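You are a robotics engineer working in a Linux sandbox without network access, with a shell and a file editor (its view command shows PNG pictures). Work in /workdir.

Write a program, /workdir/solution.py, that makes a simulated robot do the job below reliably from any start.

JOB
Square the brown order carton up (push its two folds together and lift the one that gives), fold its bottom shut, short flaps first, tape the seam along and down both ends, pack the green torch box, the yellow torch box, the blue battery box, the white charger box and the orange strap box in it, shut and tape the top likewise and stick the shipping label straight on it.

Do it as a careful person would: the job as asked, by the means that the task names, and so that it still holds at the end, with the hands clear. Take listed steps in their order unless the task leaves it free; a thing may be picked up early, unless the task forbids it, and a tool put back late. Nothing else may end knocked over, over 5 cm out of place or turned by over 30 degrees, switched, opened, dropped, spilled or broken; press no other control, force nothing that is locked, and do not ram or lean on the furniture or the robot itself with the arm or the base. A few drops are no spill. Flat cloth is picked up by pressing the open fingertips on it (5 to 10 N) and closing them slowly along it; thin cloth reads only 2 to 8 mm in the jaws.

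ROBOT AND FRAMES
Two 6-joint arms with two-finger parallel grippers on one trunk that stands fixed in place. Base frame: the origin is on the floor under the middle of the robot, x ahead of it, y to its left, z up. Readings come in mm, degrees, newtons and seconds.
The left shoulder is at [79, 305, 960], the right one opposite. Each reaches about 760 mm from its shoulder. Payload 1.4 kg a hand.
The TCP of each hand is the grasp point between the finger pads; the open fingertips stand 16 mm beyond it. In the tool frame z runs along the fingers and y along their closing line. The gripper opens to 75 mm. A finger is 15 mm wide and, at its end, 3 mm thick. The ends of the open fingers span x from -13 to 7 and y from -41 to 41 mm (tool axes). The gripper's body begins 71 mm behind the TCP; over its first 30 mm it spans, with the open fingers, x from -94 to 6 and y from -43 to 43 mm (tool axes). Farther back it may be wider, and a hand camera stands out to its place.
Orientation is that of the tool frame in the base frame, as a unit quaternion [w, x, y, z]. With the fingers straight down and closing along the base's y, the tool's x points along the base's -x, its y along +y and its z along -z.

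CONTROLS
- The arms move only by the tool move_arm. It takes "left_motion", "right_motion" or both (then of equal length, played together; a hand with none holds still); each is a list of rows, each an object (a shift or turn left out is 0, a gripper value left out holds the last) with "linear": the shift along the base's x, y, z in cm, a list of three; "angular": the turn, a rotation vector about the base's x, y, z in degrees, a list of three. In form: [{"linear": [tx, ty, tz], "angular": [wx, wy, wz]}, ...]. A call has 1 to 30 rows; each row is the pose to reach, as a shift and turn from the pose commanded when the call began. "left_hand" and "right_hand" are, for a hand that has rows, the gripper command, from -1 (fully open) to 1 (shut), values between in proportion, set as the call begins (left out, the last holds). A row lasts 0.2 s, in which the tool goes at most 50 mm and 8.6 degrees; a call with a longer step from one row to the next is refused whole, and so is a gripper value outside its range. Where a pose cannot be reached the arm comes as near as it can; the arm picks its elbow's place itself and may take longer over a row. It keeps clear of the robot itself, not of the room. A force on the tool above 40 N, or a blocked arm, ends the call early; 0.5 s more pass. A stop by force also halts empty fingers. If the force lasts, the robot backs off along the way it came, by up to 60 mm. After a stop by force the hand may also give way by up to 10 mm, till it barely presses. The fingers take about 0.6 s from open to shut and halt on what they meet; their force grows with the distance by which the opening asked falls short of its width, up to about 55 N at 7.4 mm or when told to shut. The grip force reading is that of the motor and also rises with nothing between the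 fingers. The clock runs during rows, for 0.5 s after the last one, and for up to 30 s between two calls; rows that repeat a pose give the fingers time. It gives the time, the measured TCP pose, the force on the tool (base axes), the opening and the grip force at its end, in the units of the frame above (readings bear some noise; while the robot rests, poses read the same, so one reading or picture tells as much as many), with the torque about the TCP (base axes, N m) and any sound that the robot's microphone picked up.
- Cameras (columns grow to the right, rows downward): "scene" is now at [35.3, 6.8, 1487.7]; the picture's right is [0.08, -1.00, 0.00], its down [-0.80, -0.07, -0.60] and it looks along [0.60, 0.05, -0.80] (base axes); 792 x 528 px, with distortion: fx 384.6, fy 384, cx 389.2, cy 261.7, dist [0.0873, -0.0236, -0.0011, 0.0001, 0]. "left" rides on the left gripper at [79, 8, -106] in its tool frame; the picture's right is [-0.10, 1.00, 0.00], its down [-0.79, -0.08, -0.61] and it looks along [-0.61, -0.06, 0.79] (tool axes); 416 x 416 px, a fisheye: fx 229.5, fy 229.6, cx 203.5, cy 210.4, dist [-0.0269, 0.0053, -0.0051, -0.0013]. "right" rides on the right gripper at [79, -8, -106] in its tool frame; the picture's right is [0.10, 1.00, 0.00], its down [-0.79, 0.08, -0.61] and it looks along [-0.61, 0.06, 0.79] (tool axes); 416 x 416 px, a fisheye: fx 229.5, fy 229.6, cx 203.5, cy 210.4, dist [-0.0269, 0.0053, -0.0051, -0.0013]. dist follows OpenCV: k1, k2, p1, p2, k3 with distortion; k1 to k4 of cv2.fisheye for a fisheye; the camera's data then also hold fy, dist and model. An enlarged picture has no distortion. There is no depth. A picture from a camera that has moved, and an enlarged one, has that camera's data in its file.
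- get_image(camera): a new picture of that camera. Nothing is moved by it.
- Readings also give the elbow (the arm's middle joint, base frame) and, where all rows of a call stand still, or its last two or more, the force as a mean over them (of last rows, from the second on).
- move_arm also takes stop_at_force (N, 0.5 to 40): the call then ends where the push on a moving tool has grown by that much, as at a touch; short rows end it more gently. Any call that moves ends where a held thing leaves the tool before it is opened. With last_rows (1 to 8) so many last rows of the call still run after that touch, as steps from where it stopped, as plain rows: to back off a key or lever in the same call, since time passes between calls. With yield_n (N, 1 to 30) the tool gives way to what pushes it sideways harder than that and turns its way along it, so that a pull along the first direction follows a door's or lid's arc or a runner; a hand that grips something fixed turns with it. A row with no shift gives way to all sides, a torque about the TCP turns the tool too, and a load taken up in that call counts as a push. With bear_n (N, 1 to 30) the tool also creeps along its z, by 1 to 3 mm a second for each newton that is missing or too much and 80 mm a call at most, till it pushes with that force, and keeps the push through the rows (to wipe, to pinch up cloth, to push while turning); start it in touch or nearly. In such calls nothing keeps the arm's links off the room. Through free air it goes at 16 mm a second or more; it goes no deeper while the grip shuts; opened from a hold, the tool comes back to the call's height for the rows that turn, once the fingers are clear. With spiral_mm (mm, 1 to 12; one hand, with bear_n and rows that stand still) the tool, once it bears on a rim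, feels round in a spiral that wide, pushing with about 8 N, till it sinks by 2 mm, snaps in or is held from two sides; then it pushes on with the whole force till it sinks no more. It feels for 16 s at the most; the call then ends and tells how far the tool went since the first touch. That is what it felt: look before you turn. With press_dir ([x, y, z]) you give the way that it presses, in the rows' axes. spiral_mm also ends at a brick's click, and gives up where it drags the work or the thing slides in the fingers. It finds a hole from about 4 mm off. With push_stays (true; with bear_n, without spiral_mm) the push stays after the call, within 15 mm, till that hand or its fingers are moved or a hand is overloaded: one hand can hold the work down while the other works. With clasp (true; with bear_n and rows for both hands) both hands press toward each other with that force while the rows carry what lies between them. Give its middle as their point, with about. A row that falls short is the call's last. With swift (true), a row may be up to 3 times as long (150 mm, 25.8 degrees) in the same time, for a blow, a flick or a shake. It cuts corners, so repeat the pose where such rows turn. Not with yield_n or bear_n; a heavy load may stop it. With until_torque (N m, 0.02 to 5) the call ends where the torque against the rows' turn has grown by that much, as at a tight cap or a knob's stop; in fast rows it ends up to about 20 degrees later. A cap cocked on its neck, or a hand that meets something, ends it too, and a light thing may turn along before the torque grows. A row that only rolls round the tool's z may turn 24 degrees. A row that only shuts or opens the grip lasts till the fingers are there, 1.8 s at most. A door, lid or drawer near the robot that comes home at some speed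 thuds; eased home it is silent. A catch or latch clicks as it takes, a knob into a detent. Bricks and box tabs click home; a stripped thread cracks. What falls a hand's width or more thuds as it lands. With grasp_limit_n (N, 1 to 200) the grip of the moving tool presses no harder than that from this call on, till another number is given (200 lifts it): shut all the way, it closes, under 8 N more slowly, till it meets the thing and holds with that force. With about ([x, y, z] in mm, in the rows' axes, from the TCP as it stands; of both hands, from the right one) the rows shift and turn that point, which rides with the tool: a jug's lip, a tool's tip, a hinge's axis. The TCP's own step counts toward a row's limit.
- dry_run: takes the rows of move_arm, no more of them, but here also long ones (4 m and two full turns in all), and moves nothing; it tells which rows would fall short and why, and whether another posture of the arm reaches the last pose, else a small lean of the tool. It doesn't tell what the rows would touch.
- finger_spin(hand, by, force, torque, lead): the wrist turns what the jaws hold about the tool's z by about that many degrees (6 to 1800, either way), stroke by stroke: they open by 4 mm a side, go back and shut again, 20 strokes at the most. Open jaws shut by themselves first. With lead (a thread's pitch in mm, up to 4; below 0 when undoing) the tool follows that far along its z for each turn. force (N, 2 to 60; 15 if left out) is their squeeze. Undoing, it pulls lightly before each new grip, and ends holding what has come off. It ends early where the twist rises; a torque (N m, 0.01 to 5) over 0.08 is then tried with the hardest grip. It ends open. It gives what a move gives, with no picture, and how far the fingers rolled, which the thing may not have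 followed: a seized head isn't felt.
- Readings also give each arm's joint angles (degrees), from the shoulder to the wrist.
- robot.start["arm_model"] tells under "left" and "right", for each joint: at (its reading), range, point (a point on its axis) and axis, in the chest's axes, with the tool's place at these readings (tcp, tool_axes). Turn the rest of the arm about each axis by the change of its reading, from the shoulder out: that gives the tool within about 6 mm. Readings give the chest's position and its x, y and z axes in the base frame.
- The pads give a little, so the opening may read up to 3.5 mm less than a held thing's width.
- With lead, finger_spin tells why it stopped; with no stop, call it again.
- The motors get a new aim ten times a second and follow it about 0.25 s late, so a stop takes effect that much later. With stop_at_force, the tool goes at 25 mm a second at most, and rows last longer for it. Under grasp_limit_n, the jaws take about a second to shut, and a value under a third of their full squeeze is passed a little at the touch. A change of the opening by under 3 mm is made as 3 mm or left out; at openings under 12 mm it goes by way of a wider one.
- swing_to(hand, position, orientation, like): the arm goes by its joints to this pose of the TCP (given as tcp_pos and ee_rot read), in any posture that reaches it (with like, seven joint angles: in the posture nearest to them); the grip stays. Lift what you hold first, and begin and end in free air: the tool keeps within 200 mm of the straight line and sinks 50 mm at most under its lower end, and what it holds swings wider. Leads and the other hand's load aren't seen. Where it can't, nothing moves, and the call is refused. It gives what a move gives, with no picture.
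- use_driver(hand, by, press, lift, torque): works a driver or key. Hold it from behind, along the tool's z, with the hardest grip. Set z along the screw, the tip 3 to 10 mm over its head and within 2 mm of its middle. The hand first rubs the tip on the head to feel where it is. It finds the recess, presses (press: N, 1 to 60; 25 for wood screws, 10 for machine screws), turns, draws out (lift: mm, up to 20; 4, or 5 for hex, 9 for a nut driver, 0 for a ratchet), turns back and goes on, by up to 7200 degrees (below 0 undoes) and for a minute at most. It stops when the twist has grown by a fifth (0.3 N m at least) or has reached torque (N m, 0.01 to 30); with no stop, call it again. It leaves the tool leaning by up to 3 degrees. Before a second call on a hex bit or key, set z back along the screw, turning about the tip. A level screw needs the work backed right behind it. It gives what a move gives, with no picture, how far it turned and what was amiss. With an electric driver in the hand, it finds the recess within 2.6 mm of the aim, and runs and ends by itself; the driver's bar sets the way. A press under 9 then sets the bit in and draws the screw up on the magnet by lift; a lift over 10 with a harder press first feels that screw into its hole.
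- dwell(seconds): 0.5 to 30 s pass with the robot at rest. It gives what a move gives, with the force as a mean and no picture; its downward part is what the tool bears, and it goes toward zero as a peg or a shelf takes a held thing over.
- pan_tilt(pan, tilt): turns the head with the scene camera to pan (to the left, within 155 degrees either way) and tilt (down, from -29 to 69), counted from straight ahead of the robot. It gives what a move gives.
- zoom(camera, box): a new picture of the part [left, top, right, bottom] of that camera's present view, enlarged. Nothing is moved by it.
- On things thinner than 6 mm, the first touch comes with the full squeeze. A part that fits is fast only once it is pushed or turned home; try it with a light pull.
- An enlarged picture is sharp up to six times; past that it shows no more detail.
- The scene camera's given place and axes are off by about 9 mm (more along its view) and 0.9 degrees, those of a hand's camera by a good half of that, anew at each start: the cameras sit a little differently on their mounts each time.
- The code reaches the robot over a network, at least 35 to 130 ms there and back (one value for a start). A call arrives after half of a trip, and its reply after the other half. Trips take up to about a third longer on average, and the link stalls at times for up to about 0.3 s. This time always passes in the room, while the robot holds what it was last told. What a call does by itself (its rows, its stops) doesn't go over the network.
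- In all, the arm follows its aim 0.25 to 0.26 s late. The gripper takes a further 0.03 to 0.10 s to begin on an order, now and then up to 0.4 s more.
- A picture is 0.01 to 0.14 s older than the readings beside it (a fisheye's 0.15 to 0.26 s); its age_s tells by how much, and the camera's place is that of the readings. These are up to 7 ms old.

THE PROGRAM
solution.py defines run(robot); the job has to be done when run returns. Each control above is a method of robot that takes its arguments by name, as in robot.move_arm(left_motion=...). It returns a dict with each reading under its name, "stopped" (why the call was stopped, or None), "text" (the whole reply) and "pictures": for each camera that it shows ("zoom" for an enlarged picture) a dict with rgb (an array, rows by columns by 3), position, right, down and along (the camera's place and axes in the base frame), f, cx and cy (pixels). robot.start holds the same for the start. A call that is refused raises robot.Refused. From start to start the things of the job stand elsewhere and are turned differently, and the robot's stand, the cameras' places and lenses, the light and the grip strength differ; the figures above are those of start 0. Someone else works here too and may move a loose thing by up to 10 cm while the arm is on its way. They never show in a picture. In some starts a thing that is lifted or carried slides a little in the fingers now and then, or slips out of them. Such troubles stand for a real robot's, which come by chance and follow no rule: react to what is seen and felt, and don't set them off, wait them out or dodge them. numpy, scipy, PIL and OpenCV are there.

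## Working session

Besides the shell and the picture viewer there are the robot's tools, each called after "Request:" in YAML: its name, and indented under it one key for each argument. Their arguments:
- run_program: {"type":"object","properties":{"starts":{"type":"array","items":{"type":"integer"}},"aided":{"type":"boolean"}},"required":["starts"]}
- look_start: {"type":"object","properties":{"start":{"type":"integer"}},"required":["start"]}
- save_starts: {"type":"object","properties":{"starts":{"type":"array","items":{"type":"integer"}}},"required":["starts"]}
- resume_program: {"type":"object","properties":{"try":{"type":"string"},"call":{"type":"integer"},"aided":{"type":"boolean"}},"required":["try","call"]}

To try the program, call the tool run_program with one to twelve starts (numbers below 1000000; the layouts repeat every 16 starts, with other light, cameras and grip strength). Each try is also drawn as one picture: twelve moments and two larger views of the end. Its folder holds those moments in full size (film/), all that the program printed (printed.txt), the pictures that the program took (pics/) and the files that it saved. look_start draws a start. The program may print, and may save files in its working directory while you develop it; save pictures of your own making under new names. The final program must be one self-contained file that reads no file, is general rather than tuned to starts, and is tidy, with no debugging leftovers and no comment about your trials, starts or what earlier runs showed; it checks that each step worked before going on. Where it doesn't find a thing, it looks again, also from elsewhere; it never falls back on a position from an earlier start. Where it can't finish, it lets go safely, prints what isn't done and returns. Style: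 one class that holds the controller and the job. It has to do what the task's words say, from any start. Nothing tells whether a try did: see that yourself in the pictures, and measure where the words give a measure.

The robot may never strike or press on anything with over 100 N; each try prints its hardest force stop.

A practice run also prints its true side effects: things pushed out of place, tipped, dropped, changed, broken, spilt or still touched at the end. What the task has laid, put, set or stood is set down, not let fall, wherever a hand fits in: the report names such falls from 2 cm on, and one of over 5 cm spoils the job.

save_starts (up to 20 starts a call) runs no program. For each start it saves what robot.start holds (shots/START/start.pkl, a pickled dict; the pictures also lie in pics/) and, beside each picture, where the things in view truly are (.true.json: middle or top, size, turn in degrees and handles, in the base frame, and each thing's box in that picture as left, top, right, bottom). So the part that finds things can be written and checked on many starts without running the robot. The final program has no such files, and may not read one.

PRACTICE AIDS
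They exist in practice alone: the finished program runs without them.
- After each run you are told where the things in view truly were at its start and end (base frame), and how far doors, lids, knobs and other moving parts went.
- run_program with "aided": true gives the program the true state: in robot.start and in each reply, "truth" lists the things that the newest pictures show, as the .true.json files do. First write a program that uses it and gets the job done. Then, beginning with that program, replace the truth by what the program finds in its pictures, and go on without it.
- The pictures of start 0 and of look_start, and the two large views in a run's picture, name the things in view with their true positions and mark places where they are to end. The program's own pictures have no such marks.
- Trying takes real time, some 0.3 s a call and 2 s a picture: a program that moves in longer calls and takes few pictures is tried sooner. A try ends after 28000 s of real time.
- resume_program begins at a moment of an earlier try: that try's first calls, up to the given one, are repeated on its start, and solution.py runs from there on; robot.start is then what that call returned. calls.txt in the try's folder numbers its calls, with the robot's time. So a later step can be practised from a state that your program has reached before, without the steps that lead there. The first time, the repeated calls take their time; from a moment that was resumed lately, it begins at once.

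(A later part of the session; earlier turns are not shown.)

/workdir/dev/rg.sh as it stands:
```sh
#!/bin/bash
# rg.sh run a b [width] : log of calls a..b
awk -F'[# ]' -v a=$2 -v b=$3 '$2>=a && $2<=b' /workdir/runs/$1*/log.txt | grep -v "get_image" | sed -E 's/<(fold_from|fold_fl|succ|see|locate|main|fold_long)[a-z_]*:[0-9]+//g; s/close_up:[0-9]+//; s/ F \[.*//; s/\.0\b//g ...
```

Request:
run_program:
  starts: [70,73,76,77,83,80,82,68,69,71,75,79]
  aided: true

```text
start 70: the program ran to its end; ended at 1203 s after 580 calls; force stops 1, the hardest at 40 N; side effects: none; picture: runs/158_start70/film.png
truly, at the start (base frame, mm): brown order carton middle [403.0, 85.0, 742.0], turned -77.0 degrees; green torch box middle [328.0, 423.0, 776.0], turned 72.0 degrees; brown order carton inside top [362.0, 75.0, 833.0], turned -77.0 degrees; yellow torch box middle [413.0, 395.0, 776.0], turned 72.0 degrees; blue battery box middle [474.0, 321.0, 759.0], turned 72.0 degrees; white charger box middle [506.0, 420.0, 765.0], turned 72.0 degrees; orange strap box middle [556.0, 349.0, 760.0], turned 72.0 degrees; shipping label middle [517.0, -468.0, 823.0], turned -93.0 degrees; brown order carton back bottom flap middle [352.0, -112.0, 752.0], turned to 0.0 degrees (shut 90.0, open 0.0); order board middle [442.0, 386.0, 744.0], turned 72.0 degrees; brown order carton front bottom flap middle [312.0, 63.0, 742.0], turned to 0.0 degrees (shut 90.0, open 0.0); brown order carton left bottom flap middle [307.0, 99.0, 749.0], turned to 0.0 degrees (shut 90.0, open 0.0); brown order carton back wall middle [444.0, -90.0, 752.0], turned to 178.0 degrees (shut 90.0, open 0.0); brown order carton left wall middle [395.0, 119.0, 749.0], turned to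 2.0 degrees (shut 90.0, open 0.0); brown order carton left top flap middle [483.0, 139.0, 749.0], turned to 0.0 degrees (shut 90.0, open 0.0); brown order carton back top flap middle [535.0, -69.0, 752.0], turned to 0.0 degrees (shut 90.0, open 0.0)
truly, at the end (base frame, mm): brown order carton middle [539.0, -31.0, 790.0], turned -83.0 degrees; shipping label middle [406.0, -51.0, 840.0], turned 7.0 degrees
truly, parts that move: brown order carton back bottom flap turns from 90 (shut) to 0 (open) degrees: 0 at the start, -13.2 to 90.3 on the way, 90 at the end; brown order carton front bottom flap turns from 90 (shut) to 0 (open) degrees: 0 at the start, -12.3 to 90.3 on the way, 90 at the end; brown order carton left bottom flap turns from 90 (shut) to 0 (open) degrees: 0 at the start, 0 to 106.6 on the way, 89.7 at the end; brown order carton back wall turns from 90 (shut) to 0 (open) degrees: 178 at the start, 46.5 to 178 on the way, 90.6 at the end; brown order carton left wall turns from 90 (shut) to 0 (open) degrees: 2 at the start, 2 to 133.5 on the way, 89.4 at the end; brown order carton left top flap turns from 90 (shut) to 0 (open) degrees: 0 at the start, 0 to 106.3 on the way, 90 at the end; brown order carton back top flap turns from 90 (shut) to 0 (open) degrees: 0 at the start, -12 to 90.3 on the way, 90.1 at the end; brown order carton front top flap turns from 90 (shut) to 0 (open) degrees: 0 at the start, -13.8 to 90.3 on the way, 90.3 at the end
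#72 ! square_up:1191<succeeds:2100 ['stopped in row 30 (left hand): the force on the tool passed its limit at 40 N (the readings are from after the stop); the commanded pose is now the measured one']
#74 Trouble ('stopped in row 30 (left hand): the force on the tool passed its limit at 40 N (the readings are from after the stop); the commanded pose is now the measured one') square_up:1191
Trouble in trying to square the carton up: stopped in row 30 (left hand): the force on the tool passed its limit at 40 N (the readings are from after the stop); the commanded pose is now the measured one
#88 Trouble ('the carton is not square') square_up:1198
Trouble in trying to square the carton up: the carton is not square
The carton is packed, taped and labelled.
#578 END step 18 t=1200 cpu=70

start 73: the program ran to its end; ended at 1130 s after 565 calls; force stops 0; side effects: none; picture: runs/158_start73/film.png
truly, at the start (base frame, mm): brown order carton middle [399.0, 126.0, 742.0], turned -87.0 degrees; green torch box middle [551.0, 374.0, 776.0], turned -129.0 degrees; brown order carton inside top [357.0, 124.0, 833.0], turned -87.0 degrees; yellow torch box middle [480.0, 430.0, 776.0], turned -129.0 degrees; blue battery box middle [450.0, 521.0, 759.0], turned -129.0 degrees; white charger box middle [385.0, 439.0, 765.0], turned -129.0 degrees; orange strap box middle [363.0, 524.0, 760.0], turned -129.0 degrees; shipping label middle [488.0, -412.0, 823.0], turned -83.0 degrees; brown order carton back bottom flap middle [314.0, -58.0, 752.0], turned to 0.0 degrees (shut 90.0, open 0.0); brown order carton front bottom flap middle [305.0, 122.0, 742.0], turned to 0.0 degrees (shut 90.0, open 0.0); brown order carton back wall middle [407.0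, -54.0, 752.0], turned to 178.0 degrees (shut 90.0, open 0.0); brown order carton left bottom flap middle [308.0, 157.0, 749.0], turned to 0.0 degrees (shut 90.0, open 0.0); order board middle [457.0, 449.0, 744.0], turned -129.0 degrees; brown order carton left wall middle [397.0, 161.0, 749.0], turned to 2.0 degrees (shut 90.0, open 0.0); brown order carton back top flap middle [501.0, -49.0, 752.0], turned to 0.0 degrees (shut 90.0, open 0.0); brown order carton front top flap middle [493.0, 130.0, 742.0], turned to 0.0 degrees (shut 90.0, open 0.0)
truly, at the end (base frame, mm): brown order carton middle [534.0, -18.0, 790.0], turned -82.0 degrees; shipping label middle [402.0, -41.0, 840.0], turned 7.0 degrees
truly, parts that move: brown order carton back bottom flap turns from 90 (shut) to 0 (open) degrees: 0 at the start, -15.7 to 90.3 on the way, 90 at the end; brown order carton front bottom flap turns from 90 (shut) to 0 (open) degrees: 0 at the start, -12.4 to 90.3 on the way, 90 at the end; brown order carton back wall turns from 90 (shut) to 0 (open) degrees: 178 at the start, 45 to 178 on the way, 89.3 at the end; brown order carton left bottom flap turns from 90 (shut) to 0 (open) degrees: 0 at the start, 0 to 102.7 on the way, 89.7 at the end; brown order carton left wall turns from 90 (shut) to 0 (open) degrees: 2 at the start, 2 to 135 on the way, 90.7 at the end; brown order carton back top flap turns from 90 (shut) to 0 (open) degrees: 0 at the start, -13.3 to 90.3 on the way, 90.3 at the end; brown order carton front top flap turns from 90 (shut) to 0 (open) degrees: 0 at the start, -14.4 to 90.3 on the way, 89.8 at the end; brown order carton left top flap turns from 90 (shut) to 0 (open) degrees: 0 at the start, 0 to 99.5 on the way, 90 at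 the end
The carton is packed, taped and labelled.
#563 END step 18 t=1127 cpu=66

start 76: the program ran to its end; ended at 1143 s after 556 calls; force stops 0; side effects: none; picture: runs/158_start76/film.png
truly, at the start (base frame, mm): green torch box middle [554.0, 423.0, 776.0], turned -79.0 degrees; brown order carton inside top [372.0, 85.0, 833.0], turned -101.0 degrees; yellow torch box middle [466.0, 405.0, 776.0], turned -79.0 degrees; blue battery box middle [377.0, 440.0, 759.0], turned -79.0 degrees; white charger box middle [398.0, 338.0, 765.0], turned -79.0 degrees; orange strap box middle [319.0, 375.0, 760.0], turned -79.0 degrees; shipping label middle [529.0, -464.0, 823.0], turned -92.0 degrees; red tape gun middle [468.0, -307.0, 777.0], turned -2.0 degrees; packing tools board middle [466.0, -392.0, 744.0], turned -92.0 degrees; order board middle [436.0, 399.0, 744.0], turned -79.0 degrees; brown order carton left bottom flap middle [331.0, 128.0, 749.0], turned to 0.0 degrees (shut 90.0, open 0.0); label feeder middle [555.0, -465.0, 785.0], turned -92.0 degrees; brown order carton right wall middle [372.0, -135.0, 745.0], turned to 2.0 degrees (shut 90.0, open 0.0); brown order carton front bottom flap middle [321.0, 95.0, 742.0], turned to 0.0 degrees (shut 90.0, open 0.0); brown order carton right bottom flap middle [284.0, -117.0, 745.0], turned to -0.0 degrees (shut 90.0, open 0.0); brown order carton left wall middle [420.0, 111.0, 749.0], turned to 2.0 degrees (shut 90.0, open 0.0)
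truly, at the end (base frame, mm): brown order carton middle [541.0, -35.0, 790.0], turned -84.0 degrees; shipping label middle [405.0, -52.0, 840.0], turned 5.0 degrees
truly, parts that move: brown order carton left bottom flap turns from 90 (shut) to 0 (open) degrees: 0 at the start, 0 to 105.3 on the way, 89.7 at the end; brown order carton right wall turns from 90 (shut) to 0 (open) degrees: 2 at the start, 2 to 135 on the way, 88.7 at the end; brown order carton front bottom flap turns from 90 (shut) to 0 (open) degrees: 0 at the start, -12.1 to 90.3 on the way, 90 at the end; brown order carton right bottom flap turns from 90 (shut) to 0 (open) degrees: -0 at the start, -0 to 109.5 on the way, 89.7 at the end; brown order carton left wall turns from 90 (shut) to 0 (open) degrees: 2 at the start, 2 to 135 on the way, 88.7 at the end; brown order carton back wall turns from 90 (shut) to 0 (open) degrees: 178 at the start, 45 to 178 on the way, 91.3 at the end; brown order carton back bottom flap turns from 90 (shut) to 0 (open) degrees: 0 at the start, -15.1 to 90.3 on the way, 90 at the end; brown order carton back top flap turns from 90 (shut) to 0 (open) degrees: 0 at the start, -11.6 to 90.3 on the way, 90.2 at the end
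#121 ! fold_from_open:1445<fold_flaps:1478 ['stopped in row 25 (left hand): the held thing left the tool; the commanded pose is now the measured one']
The carton is packed, taped and labelled.
#554 END step 18 t=1140 cpu=66

start 77: the program ran to its end; ended at 697 s after 333 calls; force stops 0; side effects: od green is still touched; picture: runs/158_start77/film.png
truly, at the start (base frame, mm): green torch box middle [682.0, 429.0, 776.0], turned -109.0 degrees; brown order carton inside top [452.0, 130.0, 833.0], turned -95.0 degrees; yellow torch box middle [597.0, 459.0, 776.0], turned -109.0 degrees; blue battery box middle [539.0, 534.0, 759.0], turned -109.0 degrees; white charger box middle [505.0, 436.0, 765.0], turned -109.0 degrees; orange strap box middle [456.0, 508.0, 760.0], turned -109.0 degrees; shipping label middle [628.0, -420.0, 823.0], turned -91.0 degrees; brown order carton back bottom flap middle [386.0, -45.0, 752.0], turned to 0.0 degrees (shut 90.0, open 0.0); brown order carton front bottom flap middle [401.0, 134.0, 742.0], turned to 0.0 degrees (shut 90.0, open 0.0); brown order carton back wall middle [480.0, -52.0, 752.0], turned to 178.0 degrees (shut 90.0, open 0.0); brown order carton left bottom flap middle [407.0, 169.0, 749.0], turned to 0.0 degrees (shut 90.0, open 0.0); brown order carton left wall middle [497.0, 162.0, 749.0], turned to 2.0 degrees (shut 90.0, open 0.0); brown order carton back top flap middle [573.0, -60.0, 752.0], turned to 0.0 degrees (shut 90.0, open 0.0); brown order carton front top flap middle [588.0, 119.0, 742.0], turned to 0.0 degrees (shut 90.0, open 0.0); brown order carton left top flap middle [587.0, 155.0, 749.0], turned to 0.0 degrees (shut 90.0, open 0.0)
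truly, at the end (base frame, mm): brown order carton middle [482.0, 58.0, 790.0], turned -82.0 degrees; green torch box middle [119.0, 589.0, 1016.0], turned 52.0 degrees; yellow torch box middle [565.0, 463.0, 776.0], turned -98.0 degrees; blue battery box middle [526.0, 535.0, 759.0], turned -98.0 degrees; white charger box middle [505.0, 436.0, 765.0], turned -109.0 degrees; shipping label middle [628.0, -420.0, 823.0], turned -91.0 degrees
truly, parts that move: brown order carton back bottom flap turns from 90 (shut) to 0 (open) degrees: 0 at the start, -14.8 to 90.3 on the way, 89.8 at the end; brown order carton front bottom flap turns from 90 (shut) to 0 (open) degrees: 0 at the start, -11.2 to 90.3 on the way, 90.1 at the end; brown order carton back wall turns from 90 (shut) to 0 (open) degrees: 178 at the start, 47.2 to 178 on the way, 88 at the end; brown order carton left bottom flap turns from 90 (shut) to 0 (open) degrees: 0 at the start, 0 to 100.5 on the way, 89.9 at the end; brown order carton left wall turns from 90 (shut) to 0 (open) degrees: 2 at the start, 2 to 132.8 on the way, 92 at the end; brown order carton back top flap turns from 90 (shut) to 0 (open) degrees: 0 at the start, 0 to 2.3 on the way, 0.6 at the end; brown order carton front top flap turns from 90 (shut) to 0 (open) degrees: 0 at the start, -0.8 to 4.3 on the way, 0.9 at the end; brown order carton left top flap turns from 90 (shut) to 0 (open) degrees: 0 at the start, 0 to 1.6 on the way, 0.8 at the end
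#164 ! roll:1575<_roll:2225 ['stopped in row 10 (right hand): the arm was blocked; the commanded pose is now the measured one']
#235 ! take_box:1866<pack_box:1942 ['stopped in row 6 (left hand): the held thing left the tool; the commanded pose is now the measured one']
#237 Trouble ('stopped in row 6 (left hand): the held thing left the tool; the commanded pose is now the measured one') take_box:1866<pack_box:1942
Trouble in trying to pack the green box: stopped in row 6 (left hand): the held thing left the tool; the commanded pose is now the measured one
#295 ! take_box:1866<pack_box:1942 ['stopped in row 5 (left hand): the held thing left the tool; the commanded pose is now the measured one']
#297 Trouble ('stopped in row 5 (left hand): the held thing left the tool; the commanded pose is now the measured one') take_box:1866<pack_box:1942
Trouble in trying to pack the green box: stopped in row 5 (left hand): the held thing left the tool; the commanded pose is now the measured one
#310 ! take_box:1866<pack_box:1942 ['stopped in row 5 (left hand): the held thing left the tool; the commanded pose is now the measured one']
#312 Trouble ('stopped in row 5 (left hand): the held thing left the tool; the commanded pose is now the measured one') take_box:1866<pack_box:1942
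Trouble in trying to pack the green box: stopped in row 5 (left hand): the held thing left the tool; the commanded pose is now the measured one
#325 ! take_box:1866<pack_box:1942 ['stopped in row 5 (left hand): the held thing left the tool; the commanded pose is now the measured one']
#327 Trouble ('stopped in row 5 (left hand): the held thing left the tool; the commanded pose is now the measured one') take_box:1866<pack_box:1942
Trouble in trying to pack the green box: stopped in row 5 (left hand): the held thing left the tool; the commanded pose is now the measured one
Not done: pack the green box; pack the yellow box; pack the blue box; pack the white box; pack the orange box; fold the top shut; tape the top; put the tape gun back; lay the label on the carton; rub the label down
#331 END step 8 t=694 cpu=50

start 83: the program ran to its end; ended at 234 s after 172 calls; force stops 0; side effects: none; picture: runs/158_start83/film.png
truly, at the start (base frame, mm): green torch box middle [641.0, 411.0, 776.0], turned -104.0 degrees; brown order carton inside top [487.0, 130.0, 833.0], turned -90.0 degrees; yellow torch box middle [554.0, 433.0, 776.0], turned -104.0 degrees; blue battery box middle [489.0, 503.0, 759.0], turned -104.0 degrees; white charger box middle [464.0, 402.0, 765.0], turned -104.0 degrees; orange strap box middle [409.0, 469.0, 760.0], turned -104.0 degrees; shipping label middle [625.0, -410.0, 823.0], turned -90.0 degrees; brown order carton back bottom flap middle [436.0, -50.0, 752.0], turned to 0.0 degrees (shut 90.0, open 0.0); brown order carton right bottom flap middle [440.0, -85.0, 745.0], turned to -0.0 degrees (shut 90.0, open 0.0); brown order carton front bottom flap middle [436.0, 130.0, 742.0], turned to 0.0 degrees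 (shut 90.0, open 0.0); brown order carton left bottom flap middle [440.0, 165.0, 749.0], turned to 0.0 degrees (shut 90.0, open 0.0); brown order carton back wall middle [529.0, -50.0, 752.0], turned to 178.0 degrees (shut 90.0, open 0.0); brown order carton left wall middle [529.0, 165.0, 749.0], turned to 2.0 degrees (shut 90.0, open 0.0); brown order carton back top flap middle [623.0, -50.0, 752.0], turned to 0.0 degrees (shut 90.0, open 0.0); order board middle [525.0, 440.0, 744.0], turned -104.0 degrees; brown order carton left top flap middle [619.0, 165.0, 749.0], turned to 0.0 degrees (shut 90.0, open 0.0)
truly, at the end (base frame, mm): brown order carton middle [285.0, 4.0, 874.0], turned -81.0 degrees; green torch box middle [641.0, 411.0, 776.0], turned -104.0 degrees; brown order carton inside top [374.0, 18.0, 919.0], turned -81.0 degrees; yellow torch box middle [554.0, 433.0, 776.0], turned -104.0 degrees; blue battery box middle [489.0, 503.0, 759.0], turned -104.0 degrees; white charger box middle [464.0, 402.0, 765.0], turned -104.0 degrees; orange strap box middle [409.0, 469.0, 760.0], turned -104.0 degrees; shipping label middle [625.0, -410.0, 823.0], turned -90.0 degrees
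truly, parts that move: brown order carton back bottom flap turns from 90 (shut) to 0 (open) degrees: 0 at the start, 0 to 0 on the way, 0 at the end; brown order carton right bottom flap turns from 90 (shut) to 0 (open) degrees: -0 at the start, -0 to -0 on the way, -0 at the end; brown order carton front bottom flap turns from 90 (shut) to 0 (open) degrees: 0 at the start, 0 to 0.3 on the way, 0.3 at the end; brown order carton left bottom flap turns from 90 (shut) to 0 (open) degrees: 0 at the start, 0 to 0 on the way, 0 at the end; brown order carton back wall turns from 90 (shut) to 0 (open) degrees: 178 at the start, 45 to 178 on the way, 104.5 at the end; brown order carton left wall turns from 90 (shut) to 0 (open) degrees: 2 at the start, 2 to 135 on the way, 75.5 at the end; brown order carton back top flap turns from 90 (shut) to 0 (open) degrees: 0 at the start, 0 to 0 on the way, 0 at the end; brown order carton left top flap turns from 90 (shut) to 0 (open) degrees: 0 at the start, 0 to 2.2 on the way, 1.7 at the end
#100 Trouble ('the carton is not to be seen') locate:945<see_carton:981<carry_carton:1258<turn_carton:1278
Trouble in trying to stand it bottom up: the carton is not to be seen
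#122 Trouble ('the carton is not to be seen') locate:945<see_carton:981<turn_carton:1271
Trouble in trying to stand it bottom up: the carton is not to be seen
#144 Trouble ('the carton is not to be seen') locate:945<see_carton:981<turn_carton:1271
Trouble in trying to stand it bottom up: the carton is not to be seen
#166 Trouble ('the carton is not to be seen') locate:945<see_carton:981<turn_carton:1271
Trouble in trying to stand it bottom up: the carton is not to be seen
Not done: stand it bottom up; fold the bottom shut; tape the bottom; tip it over; stand it upright; pack the green box; pack the yellow box; pack the blue box; pack the white box; pack the orange box; fold the top shut; tape the top; put the tape gun back; lay the label on the carton; rub the label down
#170 END step 3 t=231 cpu=54

start 80: the program ran to its end; ended at 565 s after 302 calls; force stops 0; side effects: od green is still touched; picture: runs/158_start80/film.png
truly, at the start (base frame, mm): green torch box middle [663.0, 458.0, 776.0], turned -79.0 degrees; brown order carton inside top [474.0, 135.0, 833.0], turned -100.0 degrees; yellow torch box middle [575.0, 441.0, 776.0], turned -79.0 degrees; blue battery box middle [486.0, 476.0, 759.0], turned -79.0 degrees; white charger box middle [506.0, 374.0, 765.0], turned -79.0 degrees; orange strap box middle [427.0, 412.0, 760.0], turned -79.0 degrees; shipping label middle [631.0, -421.0, 823.0], turned -92.0 degrees; brown order carton back bottom flap middle [393.0, -33.0, 752.0], turned to 0.0 degrees (shut 90.0, open 0.0); brown order carton right bottom flap middle [391.0, -68.0, 745.0], turned to -0.0 degrees (shut 90.0, open 0.0); brown order carton back wall middle [485.0, -49.0, 752.0], turned to 178.0 degrees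 (shut 90.0, open 0.0); brown order carton front bottom flap middle [423.0, 144.0, 742.0], turned to 0.0 degrees (shut 90.0, open 0.0); brown order carton left bottom flap middle [433.0, 178.0, 749.0], turned to 0.0 degrees (shut 90.0, open 0.0); brown order carton left wall middle [522.0, 163.0, 749.0], turned to 2.0 degrees (shut 90.0, open 0.0); brown order carton back top flap middle [578.0, -65.0, 752.0], turned to 0.0 degrees (shut 90.0, open 0.0); brown order carton front top flap middle [608.0, 112.0, 742.0], turned to 0.0 degrees (shut 90.0, open 0.0); brown order carton left top flap middle [610.0, 148.0, 749.0], turned to 0.0 degrees (shut 90.0, open 0.0)
truly, at the end (base frame, mm): brown order carton middle [479.0, 71.0, 790.0], turned -89.0 degrees; brown order carton inside top [387.0, 69.0, 748.0], turned -89.0 degrees; yellow torch box middle [531.0, 432.0, 776.0], turned -77.0 degrees; blue battery box middle [472.0, 474.0, 759.0], turned -77.0 degrees; white charger box middle [495.0, 372.0, 765.0], turned -77.0 degrees; orange strap box middle [427.0, 412.0, 760.0], turned -79.0 degrees; shipping label middle [631.0, -421.0, 823.0], turned -92.0 degrees
truly, parts that move: brown order carton back bottom flap turns from 90 (shut) to 0 (open) degrees: 0 at the start, -15.3 to 90.3 on the way, 89.9 at the end; brown order carton right bottom flap turns from 90 (shut) to 0 (open) degrees: -0 at the start, -0 to 105.4 on the way, 89.9 at the end; brown order carton back wall turns from 90 (shut) to 0 (open) degrees: 178 at the start, 45 to 178 on the way, 90.7 at the end; brown order carton front bottom flap turns from 90 (shut) to 0 (open) degrees: 0 at the start, -12.5 to 90.3 on the way, 90.1 at the end; brown order carton left bottom flap turns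 from 90 (shut) to 0 (open) degrees: 0 at the start, 0 to 104.1 on the way, 89.9 at the end; brown order carton left wall turns from 90 (shut) to 0 (open) degrees: 2 at the start, 2 to 135 on the way, 89.3 at the end; brown order carton back top flap turns from 90 (shut) to 0 (open) degrees: 0 at the start, 0 to 12.8 on the way, 1.2 at the end; brown order carton front top flap turns from 90 (shut) to 0 (open) degrees: 0 at the start, -0.9 to 2.8 on the way, 0.6 at the end
#245 ! take_box:1866<pack_box:1942 ['stopped in row 5 (left hand): the held thing left the tool; the commanded pose is now the measured one']
#247 Trouble ('stopped in row 5 (left hand): the held thing left the tool; the commanded pose is now the measured one') take_box:1866<pack_box:1942
Trouble in trying to pack the green box: stopped in row 5 (left hand): the held thing left the tool; the commanded pose is now the measured one
#260 ! take_box:1866<pack_box:1942 ['stopped in row 5 (left hand): the held thing left the tool; the commanded pose is now the measured one']
#262 Trouble ('stopped in row 5 (left hand): the held thing left the tool; the commanded pose is now the measured one') take_box:1866<pack_box:1942
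Trouble in trying to pack the green box: stopped in row 5 (left hand): the held thing left the tool; the commanded pose is now the measured one
#279 Trouble ('the green box is not to be seen') locate:945<see_box:1039<take_box:1850<pack_box:1942
Trouble in trying to pack the green box: the green box is not to be seen
#296 Trouble ('the green box is not to be seen') locate:945<see_box:1039<take_box:1850<pack_box:1942
Trouble in trying to pack the green box: the green box is not to be seen
Not done: pack the green box; pack the yellow box; pack the blue box; pack the white box; pack the orange box; fold the top shut; tape the top; put the tape gun back; lay the label on the carton; rub the label down
#300 END step 8 t=562 cpu=50

start 82: the program ran to its end; ended at 1218 s after 591 calls; force stops 1, the hardest at 40 N; side effects: none; picture: runs/158_start82/film.png
truly, at the start (base frame, mm): green torch box middle [382.0, 493.0, 776.0], turned 100.0 degrees; brown order carton inside top [408.0, 226.0, 833.0], turned -80.0 degrees; yellow torch box middle [471.0, 509.0, 776.0], turned 100.0 degrees; blue battery box middle [559.0, 472.0, 759.0], turned 100.0 degrees; white charger box middle [540.0, 575.0, 765.0], turned 100.0 degrees; orange strap box middle [618.0, 536.0, 760.0], turned 100.0 degrees; shipping label middle [568.0, -322.0, 823.0], turned -95.0 degrees; brown order carton back bottom flap middle [388.0, 40.0, 752.0], turned to 0.0 degrees (shut 90.0, open 0.0); brown order carton back wall middle [480.0, 56.0, 752.0], turned to 178.0 degrees (shut 90.0, open 0.0); brown order carton front bottom flap middle [357.0, 217.0, 742.0], turned to 0.0 degrees (shut 90.0, open 0.0); brown order carton left bottom flap middle [355.0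, 252.0, 749.0], turned to 0.0 degrees (shut 90.0, open 0.0); brown order carton back top flap middle [573.0, 72.0, 752.0], turned to 0.0 degrees (shut 90.0, open 0.0); brown order carton left wall middle [443.0, 268.0, 749.0], turned to 2.0 degrees (shut 90.0, open 0.0); red tape gun middle [515.0, -161.0, 777.0], turned -5.0 degrees; brown order carton front top flap middle [542.0, 249.0, 742.0], turned to 0.0 degrees (shut 90.0, open 0.0); packing tools board middle [509.0, -247.0, 744.0], turned -95.0 degrees
truly, at the end (base frame, mm): brown order carton middle [547.0, 56.0, 790.0], turned -82.0 degrees; shipping label middle [414.0, 35.0, 840.0], turned 8.0 degrees
truly, parts that move: brown order carton back bottom flap turns from 90 (shut) to 0 (open) degrees: 0 at the start, -14.4 to 90.3 on the way, 90 at the end; brown order carton back wall turns from 90 (shut) to 0 (open) degrees: 178 at the start, 45 to 178 on the way, 88.9 at the end; brown order carton front bottom flap turns from 90 (shut) to 0 (open) degrees: 0 at the start, -12.3 to 90.3 on the way, 90 at the end; brown order carton left bottom flap turns from 90 (shut) to 0 (open) degrees: 0 at the start, 0 to 104.9 on the way, 89.7 at the end; brown order carton back top flap turns from 90 (shut) to 0 (open) degrees: 0 at the start, -11.7 to 90.3 on the way, 90 at the end; brown order carton left wall turns from 90 (shut) to 0 (open) degrees: 2 at the start, 2 to 135 on the way, 91.1 at the end; brown order carton front top flap turns from 90 (shut) to 0 (open) degrees: 0 at the start, -14.5 to 90.3 on the way, 90.3 at the end; brown order carton left top flap turns from 90 (shut) to 0 (open) degrees: 0 at the start, -0.3 to 98.3 on the way, 90 at the end
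#125 ! fold_from_open:1445<fold_flaps:1478 ['stopped in row 24 (left hand): the held thing left the tool; the commanded pose is now the measured one']
#365 ! draw_nearer:1827<take_box:1854 ['stopped in row 6 (left hand): the force on the tool passed its limit at 40 N (the readings are from after the stop); the commanded pose is now the measured one']
#367 Trouble ('stopped in row 6 (left hand): the force on the tool passed its limit at 40 N (the readings are from after the stop); the commanded pose is now the measured one') draw_nearer:1827<take_box:1854<pack_box:1942
Trouble in trying to pack the orange box: stopped in row 6 (left hand): the force on the tool passed its limit at 40 N (the readings are from after the stop); the commanded pose is now the measured one
The carton is packed, taped and labelled.
#589 END step 18 t=1214 cpu=72

start 68: the program ran to its end; ended at 1446 s after 704 calls; force stops 0; side effects: none; picture: runs/158_start68/film.png
truly, at the start (base frame, mm): green torch box middle [758.0, 443.0, 776.0], turned -66.0 degrees; brown order carton inside top [467.0, 76.0, 833.0], turned -86.0 degrees; yellow torch box middle [676.0, 406.0, 776.0], turned -66.0 degrees; blue battery box middle [582.0, 420.0, 759.0], turned -66.0 degrees; white charger box middle [625.0, 325.0, 765.0], turned -66.0 degrees; orange strap box middle [539.0, 344.0, 760.0], turned -66.0 degrees; shipping label middle [552.0, -481.0, 823.0], turned -97.0 degrees; brown order carton back bottom flap middle [430.0, -108.0, 752.0], turned to 0.0 degrees (shut 90.0, open 0.0); brown order carton front bottom flap middle [416.0, 71.0, 742.0], turned to 0.0 degrees (shut 90.0, open 0.0); brown order carton left bottom flap middle [417.0, 107.0, 749.0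], turned to 0.0 degrees (shut 90.0, open 0.0); brown order carton back wall middle [523.0, -101.0, 752.0], turned to 178.0 degrees (shut 90.0, open 0.0); brown order carton left wall middle [507.0, 114.0, 749.0], turned to 2.0 degrees (shut 90.0, open 0.0); brown order carton back top flap middle [617.0, -93.0, 752.0], turned to 0.0 degrees (shut 90.0, open 0.0); brown order carton front top flap middle [603.0, 86.0, 742.0], turned to 0.0 degrees (shut 90.0, open 0.0); brown order carton left top flap middle [596.0, 121.0, 749.0], turned to 0.0 degrees (shut 90.0, open 0.0); red tape gun middle [504.0, -318.0, 777.0], turned -7.0 degrees
truly, at the end (base frame, mm): brown order carton middle [548.0, -29.0, 790.0], turned -86.0 degrees; shipping label middle [409.0, -38.0, 840.0], turned 3.0 degrees
truly, parts that move: brown order carton back bottom flap turns from 90 (shut) to 0 (open) degrees: 0 at the start, -17 to 90.3 on the way, 90 at the end; brown order carton front bottom flap turns from 90 (shut) to 0 (open) degrees: 0 at the start, -14 to 90.3 on the way, 90 at the end; brown order carton left bottom flap turns from 90 (shut) to 0 (open) degrees: 0 at the start, 0 to 102.3 on the way, 89.7 at the end; brown order carton back wall turns from 90 (shut) to 0 (open) degrees: 178 at the start, 45 to 178 on the way, 91.2 at the end; brown order carton left wall turns from 90 (shut) to 0 (open) degrees: 2 at the start, 2 to 135 on the way, 88.8 at the end; brown order carton back top flap turns from 90 (shut) to 0 (open) degrees: 0 at the start, -14.1 to 90.3 on the way, 90 at the end; brown order carton front top flap turns from 90 (shut) to 0 (open) degrees: 0 at the start, -14.3 to 90.3 on the way, 90.3 at the end; brown order carton left top flap turns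 from 90 (shut) to 0 (open) degrees: 0 at the start, 0 to 102.2 on the way, 90 at the end
#122 Trouble ('the short flaps do not go down') fold_short_flaps:1436<fold_from_open:1441<fold_flaps:1478
Trouble in trying to fold the bottom shut: the short flaps do not go down
The carton is packed, taped and labelled.
#702 END step 18 t=1442 cpu=82

start 69: the program ran to its end; ended at 1119 s after 549 calls; force stops 0; side effects: none; picture: runs/158_start69/film.png
truly, at the start (base frame, mm): brown order carton middle [440.0, 131.0, 742.0], turned -71.0 degrees; green torch box middle [596.0, 436.0, 776.0], turned -94.0 degrees; brown order carton inside top [400.0, 117.0, 833.0], turned -71.0 degrees; yellow torch box middle [507.0, 442.0, 776.0], turned -94.0 degrees; blue battery box middle [430.0, 500.0, 759.0], turned -94.0 degrees; white charger box middle [423.0, 396.0, 765.0], turned -94.0 degrees; orange strap box middle [357.0, 453.0, 760.0], turned -94.0 degrees; shipping label middle [575.0, -410.0, 823.0], turned -90.0 degrees; brown order carton front bottom flap middle [351.0, 101.0, 742.0], turned to 0.0 degrees (shut 90.0, open 0.0); brown order carton left bottom flap middle [344.0, 135.0, 749.0], turned to 0.0 degrees (shut 90.0, open 0.0); brown order carton back bottom flap middle [408.0, -70.0, 752.0], turned to 0.0 degrees (shut 90.0, open 0.0); brown order carton left wall middle [429.0, 164.0, 749.0], turned to 2.0 degrees (shut 90.0, open 0.0); brown order carton back wall middle [497.0, -40.0, 752.0], turned to 178.0 degrees (shut 90.0, open 0.0); order board middle [477.0, 444.0, 744.0], turned -94.0 degrees; brown order carton front top flap middle [529.0, 161.0, 742.0], turned to 0.0 degrees (shut 90.0, open 0.0); brown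 order carton left top flap middle [514.0, 193.0, 749.0], turned to 0.0 degrees (shut 90.0, open 0.0)
truly, at the end (base frame, mm): brown order carton middle [539.0, -34.0, 790.0], turned -84.0 degrees; shipping label middle [404.0, -51.0, 840.0], turned 7.0 degrees
truly, parts that move: brown order carton front bottom flap turns from 90 (shut) to 0 (open) degrees: 0 at the start, -12.4 to 90.3 on the way, 90 at the end; brown order carton left bottom flap turns from 90 (shut) to 0 (open) degrees: 0 at the start, 0 to 102.9 on the way, 89.7 at the end; brown order carton back bottom flap turns from 90 (shut) to 0 (open) degrees: 0 at the start, -16.3 to 90.3 on the way, 90 at the end; brown order carton left wall turns from 90 (shut) to 0 (open) degrees: 2 at the start, 2 to 135 on the way, 89.6 at the end; brown order carton back wall turns from 90 (shut) to 0 (open) degrees: 178 at the start, 45 to 178 on the way, 90.4 at the end; brown order carton front top flap turns from 90 (shut) to 0 (open) degrees: 0 at the start, -14.5 to 90.3 on the way, 89.8 at the end; brown order carton left top flap turns from 90 (shut) to 0 (open) degrees: 0 at the start, 0 to 99.7 on the way, 90 at the end; brown order carton back top flap turns from 90 (shut) to 0 (open) degrees: 0 at the start, -12.7 to 90.3 on the way, 90.2 at the end
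The carton is packed, taped and labelled.
#547 END step 18 t=1116 cpu=64

start 71: the program ran to its end; ended at 1231 s after 590 calls; force stops 0; side effects: none; picture: runs/158_start71/film.png
truly, at the start (base frame, mm): green torch box middle [536.0, 411.0, 776.0], turned 97.0 degrees; brown order carton inside top [394.0, 126.0, 833.0], turned -81.0 degrees; yellow torch box middle [626.0, 422.0, 776.0], turned 97.0 degrees; blue battery box middle [711.0, 380.0, 759.0], turned 97.0 degrees; white charger box middle [699.0, 483.0, 765.0], turned 97.0 degrees; orange strap box middle [775.0, 440.0, 760.0], turned 97.0 degrees; shipping label middle [559.0, -421.0, 823.0], turned -95.0 degrees; brown order carton back bottom flap middle [372.0, -60.0, 752.0], turned to 0.0 degrees (shut 90.0, open 0.0); brown order carton front bottom flap middle [343.0, 118.0, 742.0], turned to 0.0 degrees (shut 90.0, open 0.0); brown order carton back wall middle [464.0, -45.0, 752.0], turned to 178.0 degrees (shut 90.0, open 0.0); brown order carton left bottom flap middle [342.0, 153.0, 749.0], turned to 0.0 degrees (shut 90.0, open 0.0); brown order carton left wall middle [430.0, 167.0, 749.0], turned to 2.0 degrees (shut 90.0, open 0.0); brown order carton back top flap middle [557.0, -30.0, 752.0], turned to 0.0 degrees (shut 90.0, open 0.0); brown order carton front top flap middle [529.0, 147.0, 742.0], turned to 0.0 degrees (shut 90.0, open 0.0); brown order carton left top flap middle [519.0, 181.0, 749.0], turned to 0.0 degrees (shut 90.0, open 0.0); red tape gun middle [507.0, -260.0, 777.0], turned -5.0 degrees
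truly, at the end (base frame, mm): brown order carton middle [545.0, -38.0, 790.0], turned -88.0 degrees; shipping label middle [408.0, -44.0, 840.0], turned 3.0 degrees
truly, parts that move: brown order carton back bottom flap turns from 90 (shut) to 0 (open) degrees: 0 at the start, -15.6 to 90.3 on the way, 90 at the end; brown order carton front bottom flap turns from 90 (shut) to 0 (open) degrees: 0 at the start, -13 to 90.3 on the way, 90 at the end; brown order carton back wall turns from 90 (shut) to 0 (open) degrees: 178 at the start, 45 to 178 on the way, 91.1 at the end; brown order carton left bottom flap turns from 90 (shut) to 0 (open) degrees: 0 at the start, 0 to 102.7 on the way, 89.7 at the end; brown order carton left wall turns from 90 (shut) to 0 (open) degrees: 2 at the start, 2 to 135 on the way, 88.9 at the end; brown order carton back top flap turns from 90 (shut) to 0 (open) degrees: 0 at the start, -12.8 to 90.3 on the way, 90.2 at the end; brown order carton front top flap turns from 90 (shut) to 0 (open) degrees: 0 at the start, -14.3 to 90.3 on the way, 89.7 at the end; brown order carton left top flap turns from 90 (shut) to 0 (open) degrees: 0 at the start, 0 to 100.7 on the way, 90 at the end
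#261 moved? yellow True
#332 see_box white [648.9 478.7 765. ] err [-4.1  2.7 -3. ] -5.5
#333 see_box white [649.1 478.6 765. ] err [-3.9  2.6 -3. ] -5.6
#334 see_box white [649.1 478.6 765. ] err [-3.9  2.6 -3. ] -5.4
#340 see_box white [585.5 462.1 765. ] err [-4.5  3.1 -3. ] -5.6
#341 see_box white [585.9 462.1 765. ] err [-4.1  3.1 -3. ] -6.3
The carton is packed, taped and labelled.
#588 END step 18 t=1228 cpu=69

start 75: the program ran to its end; ended at 1496 s after 727 calls; force stops 0; side effects: none; picture: runs/158_start75/film.png
truly, at the start (base frame, mm): green torch box middle [569.0, 613.0, 776.0], turned 5.0 degrees; brown order carton inside top [474.0, 174.0, 833.0], turned -91.0 degrees; yellow torch box middle [576.0, 523.0, 776.0], turned 5.0 degrees; blue battery box middle [531.0, 439.0, 759.0], turned 5.0 degrees; white charger box middle [635.0, 448.0, 765.0], turned 5.0 degrees; orange strap box middle [589.0, 373.0, 760.0], turned 5.0 degrees; shipping label middle [563.0, -381.0, 823.0], turned -96.0 degrees; brown order carton back bottom flap middle [419.0, -5.0, 752.0], turned to 0.0 degrees (shut 90.0, open 0.0); brown order carton front bottom flap middle [423.0, 175.0, 742.0], turned to 0.0 degrees (shut 90.0, open 0.0); brown order carton left bottom flap middle [427.0, 210.0, 749.0], turned to 0.0 degrees (shut 90.0, open 0.0); brown order carton back wall middle [513.0, -6.0, 752.0], turned to 178.0 degrees (shut 90.0, open 0.0); brown order carton left wall middle [517.0, 209.0, 749.0], turned to 2.0 degrees (shut 90.0, open 0.0); order board middle [579.0, 493.0, 744.0], turned 5.0 degrees; brown order carton back top flap middle [607.0, -8.0, 752.0], turned to 0.0 degrees (shut 90.0, open 0.0); red tape gun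 middle [512.0, -220.0, 777.0], turned -6.0 degrees; brown order carton left top flap middle [607.0, 207.0, 749.0], turned to 0.0 degrees (shut 90.0, open 0.0)
truly, at the end (base frame, mm): brown order carton middle [538.0, -21.0, 790.0], turned -88.0 degrees; shipping label middle [403.0, -25.0, 840.0], turned 1.0 degrees
truly, parts that move: brown order carton back bottom flap turns from 90 (shut) to 0 (open) degrees: 0 at the start, -16 to 90.3 on the way, 90 at the end; brown order carton front bottom flap turns from 90 (shut) to 0 (open) degrees: 0 at the start, -13.9 to 90.3 on the way, 90 at the end; brown order carton left bottom flap turns from 90 (shut) to 0 (open) degrees: 0 at the start, 0 to 104.8 on the way, 89.7 at the end; brown order carton back wall turns from 90 (shut) to 0 (open) degrees: 178 at the start, 45 to 178 on the way, 89.3 at the end; brown order carton left wall turns from 90 (shut) to 0 (open) degrees: 2 at the start, 2 to 135 on the way, 90.7 at the end; brown order carton back top flap turns from 90 (shut) to 0 (open) degrees: 0 at the start, -14 to 90.3 on the way, 89.9 at the end; brown order carton left top flap turns from 90 (shut) to 0 (open) degrees: 0 at the start, 0 to 97.9 on the way, 90 at the end; brown order carton front top flap turns from 90 (shut) to 0 (open) degrees: 0 at the start, -14.3 to 90.3 on the way, 90.3 at the end
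#321 Trouble ('the green box could not be taken') take_box:1872<pack_box:1942
Trouble in trying to pack the green box: the green box could not be taken
#350 see_box green [442.7 534.2 768. ] err [ 1.7  3.2 -6. ] 2.3
#351 see_box green [442.8 534.3 768. ] err [ 1.8  3.3 -6. ] 2.2
#360 see_box green [442.8 534.3 768. ] err [ 1.8  3.3 -6. ] 2.2
#369 see_box green [442.8 534.3 768. ] err [ 1.8  3.3 -6. ] 2.2
#377 see_box green [442.4 534.6 768. ] err [ 1.4  3.6 -6. ] 2.3
#470 see_box orange [457.5 343.2 752. ] err [ 3.5  1.2 -4. ] 2.1
#500 see_box orange [457.4 343.2 752. ] err [ 3.4  1.2 -4. ] 2.1
The carton is packed, taped and labelled.
#725 END step 18 t=1492 cpu=92

start 79: the program ran to its end; ended at 260 s after 181 calls; force stops 0; side effects: none; picture: runs/158_start79/film.png
truly, at the start (base frame, mm): green torch box middle [603.0, 442.0, 776.0], turned -92.0 degrees; brown order carton inside top [295.0, 182.0, 833.0], turned -98.0 degrees; yellow torch box middle [513.0, 445.0, 776.0], turned -92.0 degrees; blue battery box middle [435.0, 500.0, 759.0], turned -92.0 degrees; white charger box middle [431.0, 396.0, 765.0], turned -92.0 degrees; orange strap box middle [363.0, 450.0, 760.0], turned -92.0 degrees; shipping label middle [493.0, -369.0, 823.0], turned -87.0 degrees; brown order carton back bottom flap middle [219.0, 11.0, 752.0], turned to 0.0 degrees (shut 90.0, open 0.0); brown order carton back wall middle [312.0, -2.0, 752.0], turned to 178.0 degrees (shut 90.0, open 0.0); brown order carton back top flap middle [405.0, -15.0, 752.0], turned to 0.0 degrees (shut 90.0, open 0.0); brown order carton front bottom flap middle [243.0, 189.0, 742.0], turned to 0.0 degrees (shut 90.0, open 0.0); brown order carton left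 wall middle [341.0, 211.0, 749.0], turned to 2.0 degrees (shut 90.0, open 0.0); brown order carton left bottom flap middle [252.0, 224.0, 749.0], turned to 0.0 degrees (shut 90.0, open 0.0); order board middle [483.0, 446.0, 744.0], turned -92.0 degrees; brown order carton left top flap middle [430.0, 199.0, 749.0], turned to 0.0 degrees (shut 90.0, open 0.0); brown order carton front top flap middle [429.0, 164.0, 742.0], turned to 0.0 degrees (shut 90.0, open 0.0)
truly, at the end (base frame, mm): brown order carton middle [395.0, 1.0, 925.0], turned -92.0 degrees; green torch box middle [603.0, 442.0, 776.0], turned -92.0 degrees; brown order carton inside top [437.0, -1.0, 834.0], turned -92.0 degrees; yellow torch box middle [513.0, 445.0, 776.0], turned -92.0 degrees; blue battery box middle [435.0, 500.0, 759.0], turned -92.0 degrees; white charger box middle [431.0, 396.0, 765.0], turned -92.0 degrees; orange strap box middle [363.0, 450.0, 760.0], turned -92.0 degrees; shipping label middle [493.0, -369.0, 823.0], turned -87.0 degrees; red tape gun middle [362.0, -369.0, 777.0], turned -89.0 degrees
truly, parts that move: brown order carton back bottom flap turns from 90 (shut) to 0 (open) degrees: 0 at the start, 0 to 8.8 on the way, 0.4 at the end; brown order carton back wall turns from 90 (shut) to 0 (open) degrees: 178 at the start, 45 to 178 on the way, 85.3 at the end; brown order carton back top flap turns from 90 (shut) to 0 (open) degrees: 0 at the start, 0 to 0 on the way, 0 at the end; brown order carton front bottom flap turns from 90 (shut) to 0 (open) degrees: 0 at the start, 0 to 10.2 on the way, 0.8 at the end; brown order carton left wall turns from 90 (shut) to 0 (open) degrees: 2 at the start, 2 to 135 on the way, 89.8 at the end; brown order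 carton left bottom flap turns from 90 (shut) to 0 (open) degrees: 0 at the start, -9.1 to 0 on the way, -0.9 at the end; brown order carton left top flap turns from 90 (shut) to 0 (open) degrees: 0 at the start, 0 to 0 on the way, 0 at the end; brown order carton front top flap turns from 90 (shut) to 0 (open) degrees: 0 at the start, 0 to 1 on the way, 0.9 at the end
#105 Trouble ('the carton is not to be seen') locate:945<see_carton:981<carry_carton:1258<turn_carton:1278
Trouble in trying to stand it bottom up: the carton is not to be seen
#129 Trouble ('the carton is not to be seen') locate:945<see_carton:981<turn_carton:1271
Trouble in trying to stand it bottom up: the carton is not to be seen
#152 Trouble ('the carton is not to be seen') locate:945<see_carton:981<turn_carton:1271
Trouble in trying to stand it bottom up: the carton is not to be seen
#175 Trouble ('the carton is not to be seen') locate:945<see_carton:981<turn_carton:1271
Trouble in trying to stand it bottom up: the carton is not to be seen
Not done: stand it bottom up; fold the bottom shut; tape the bottom; tip it over; stand it upright; pack the green box; pack the yellow box; pack the blue box; pack the white box; pack the orange box; fold the top shut; tape the top; put the tape gun back; lay the label on the carton; rub the label down
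#179 END step 3 t=257 cpu=57
```

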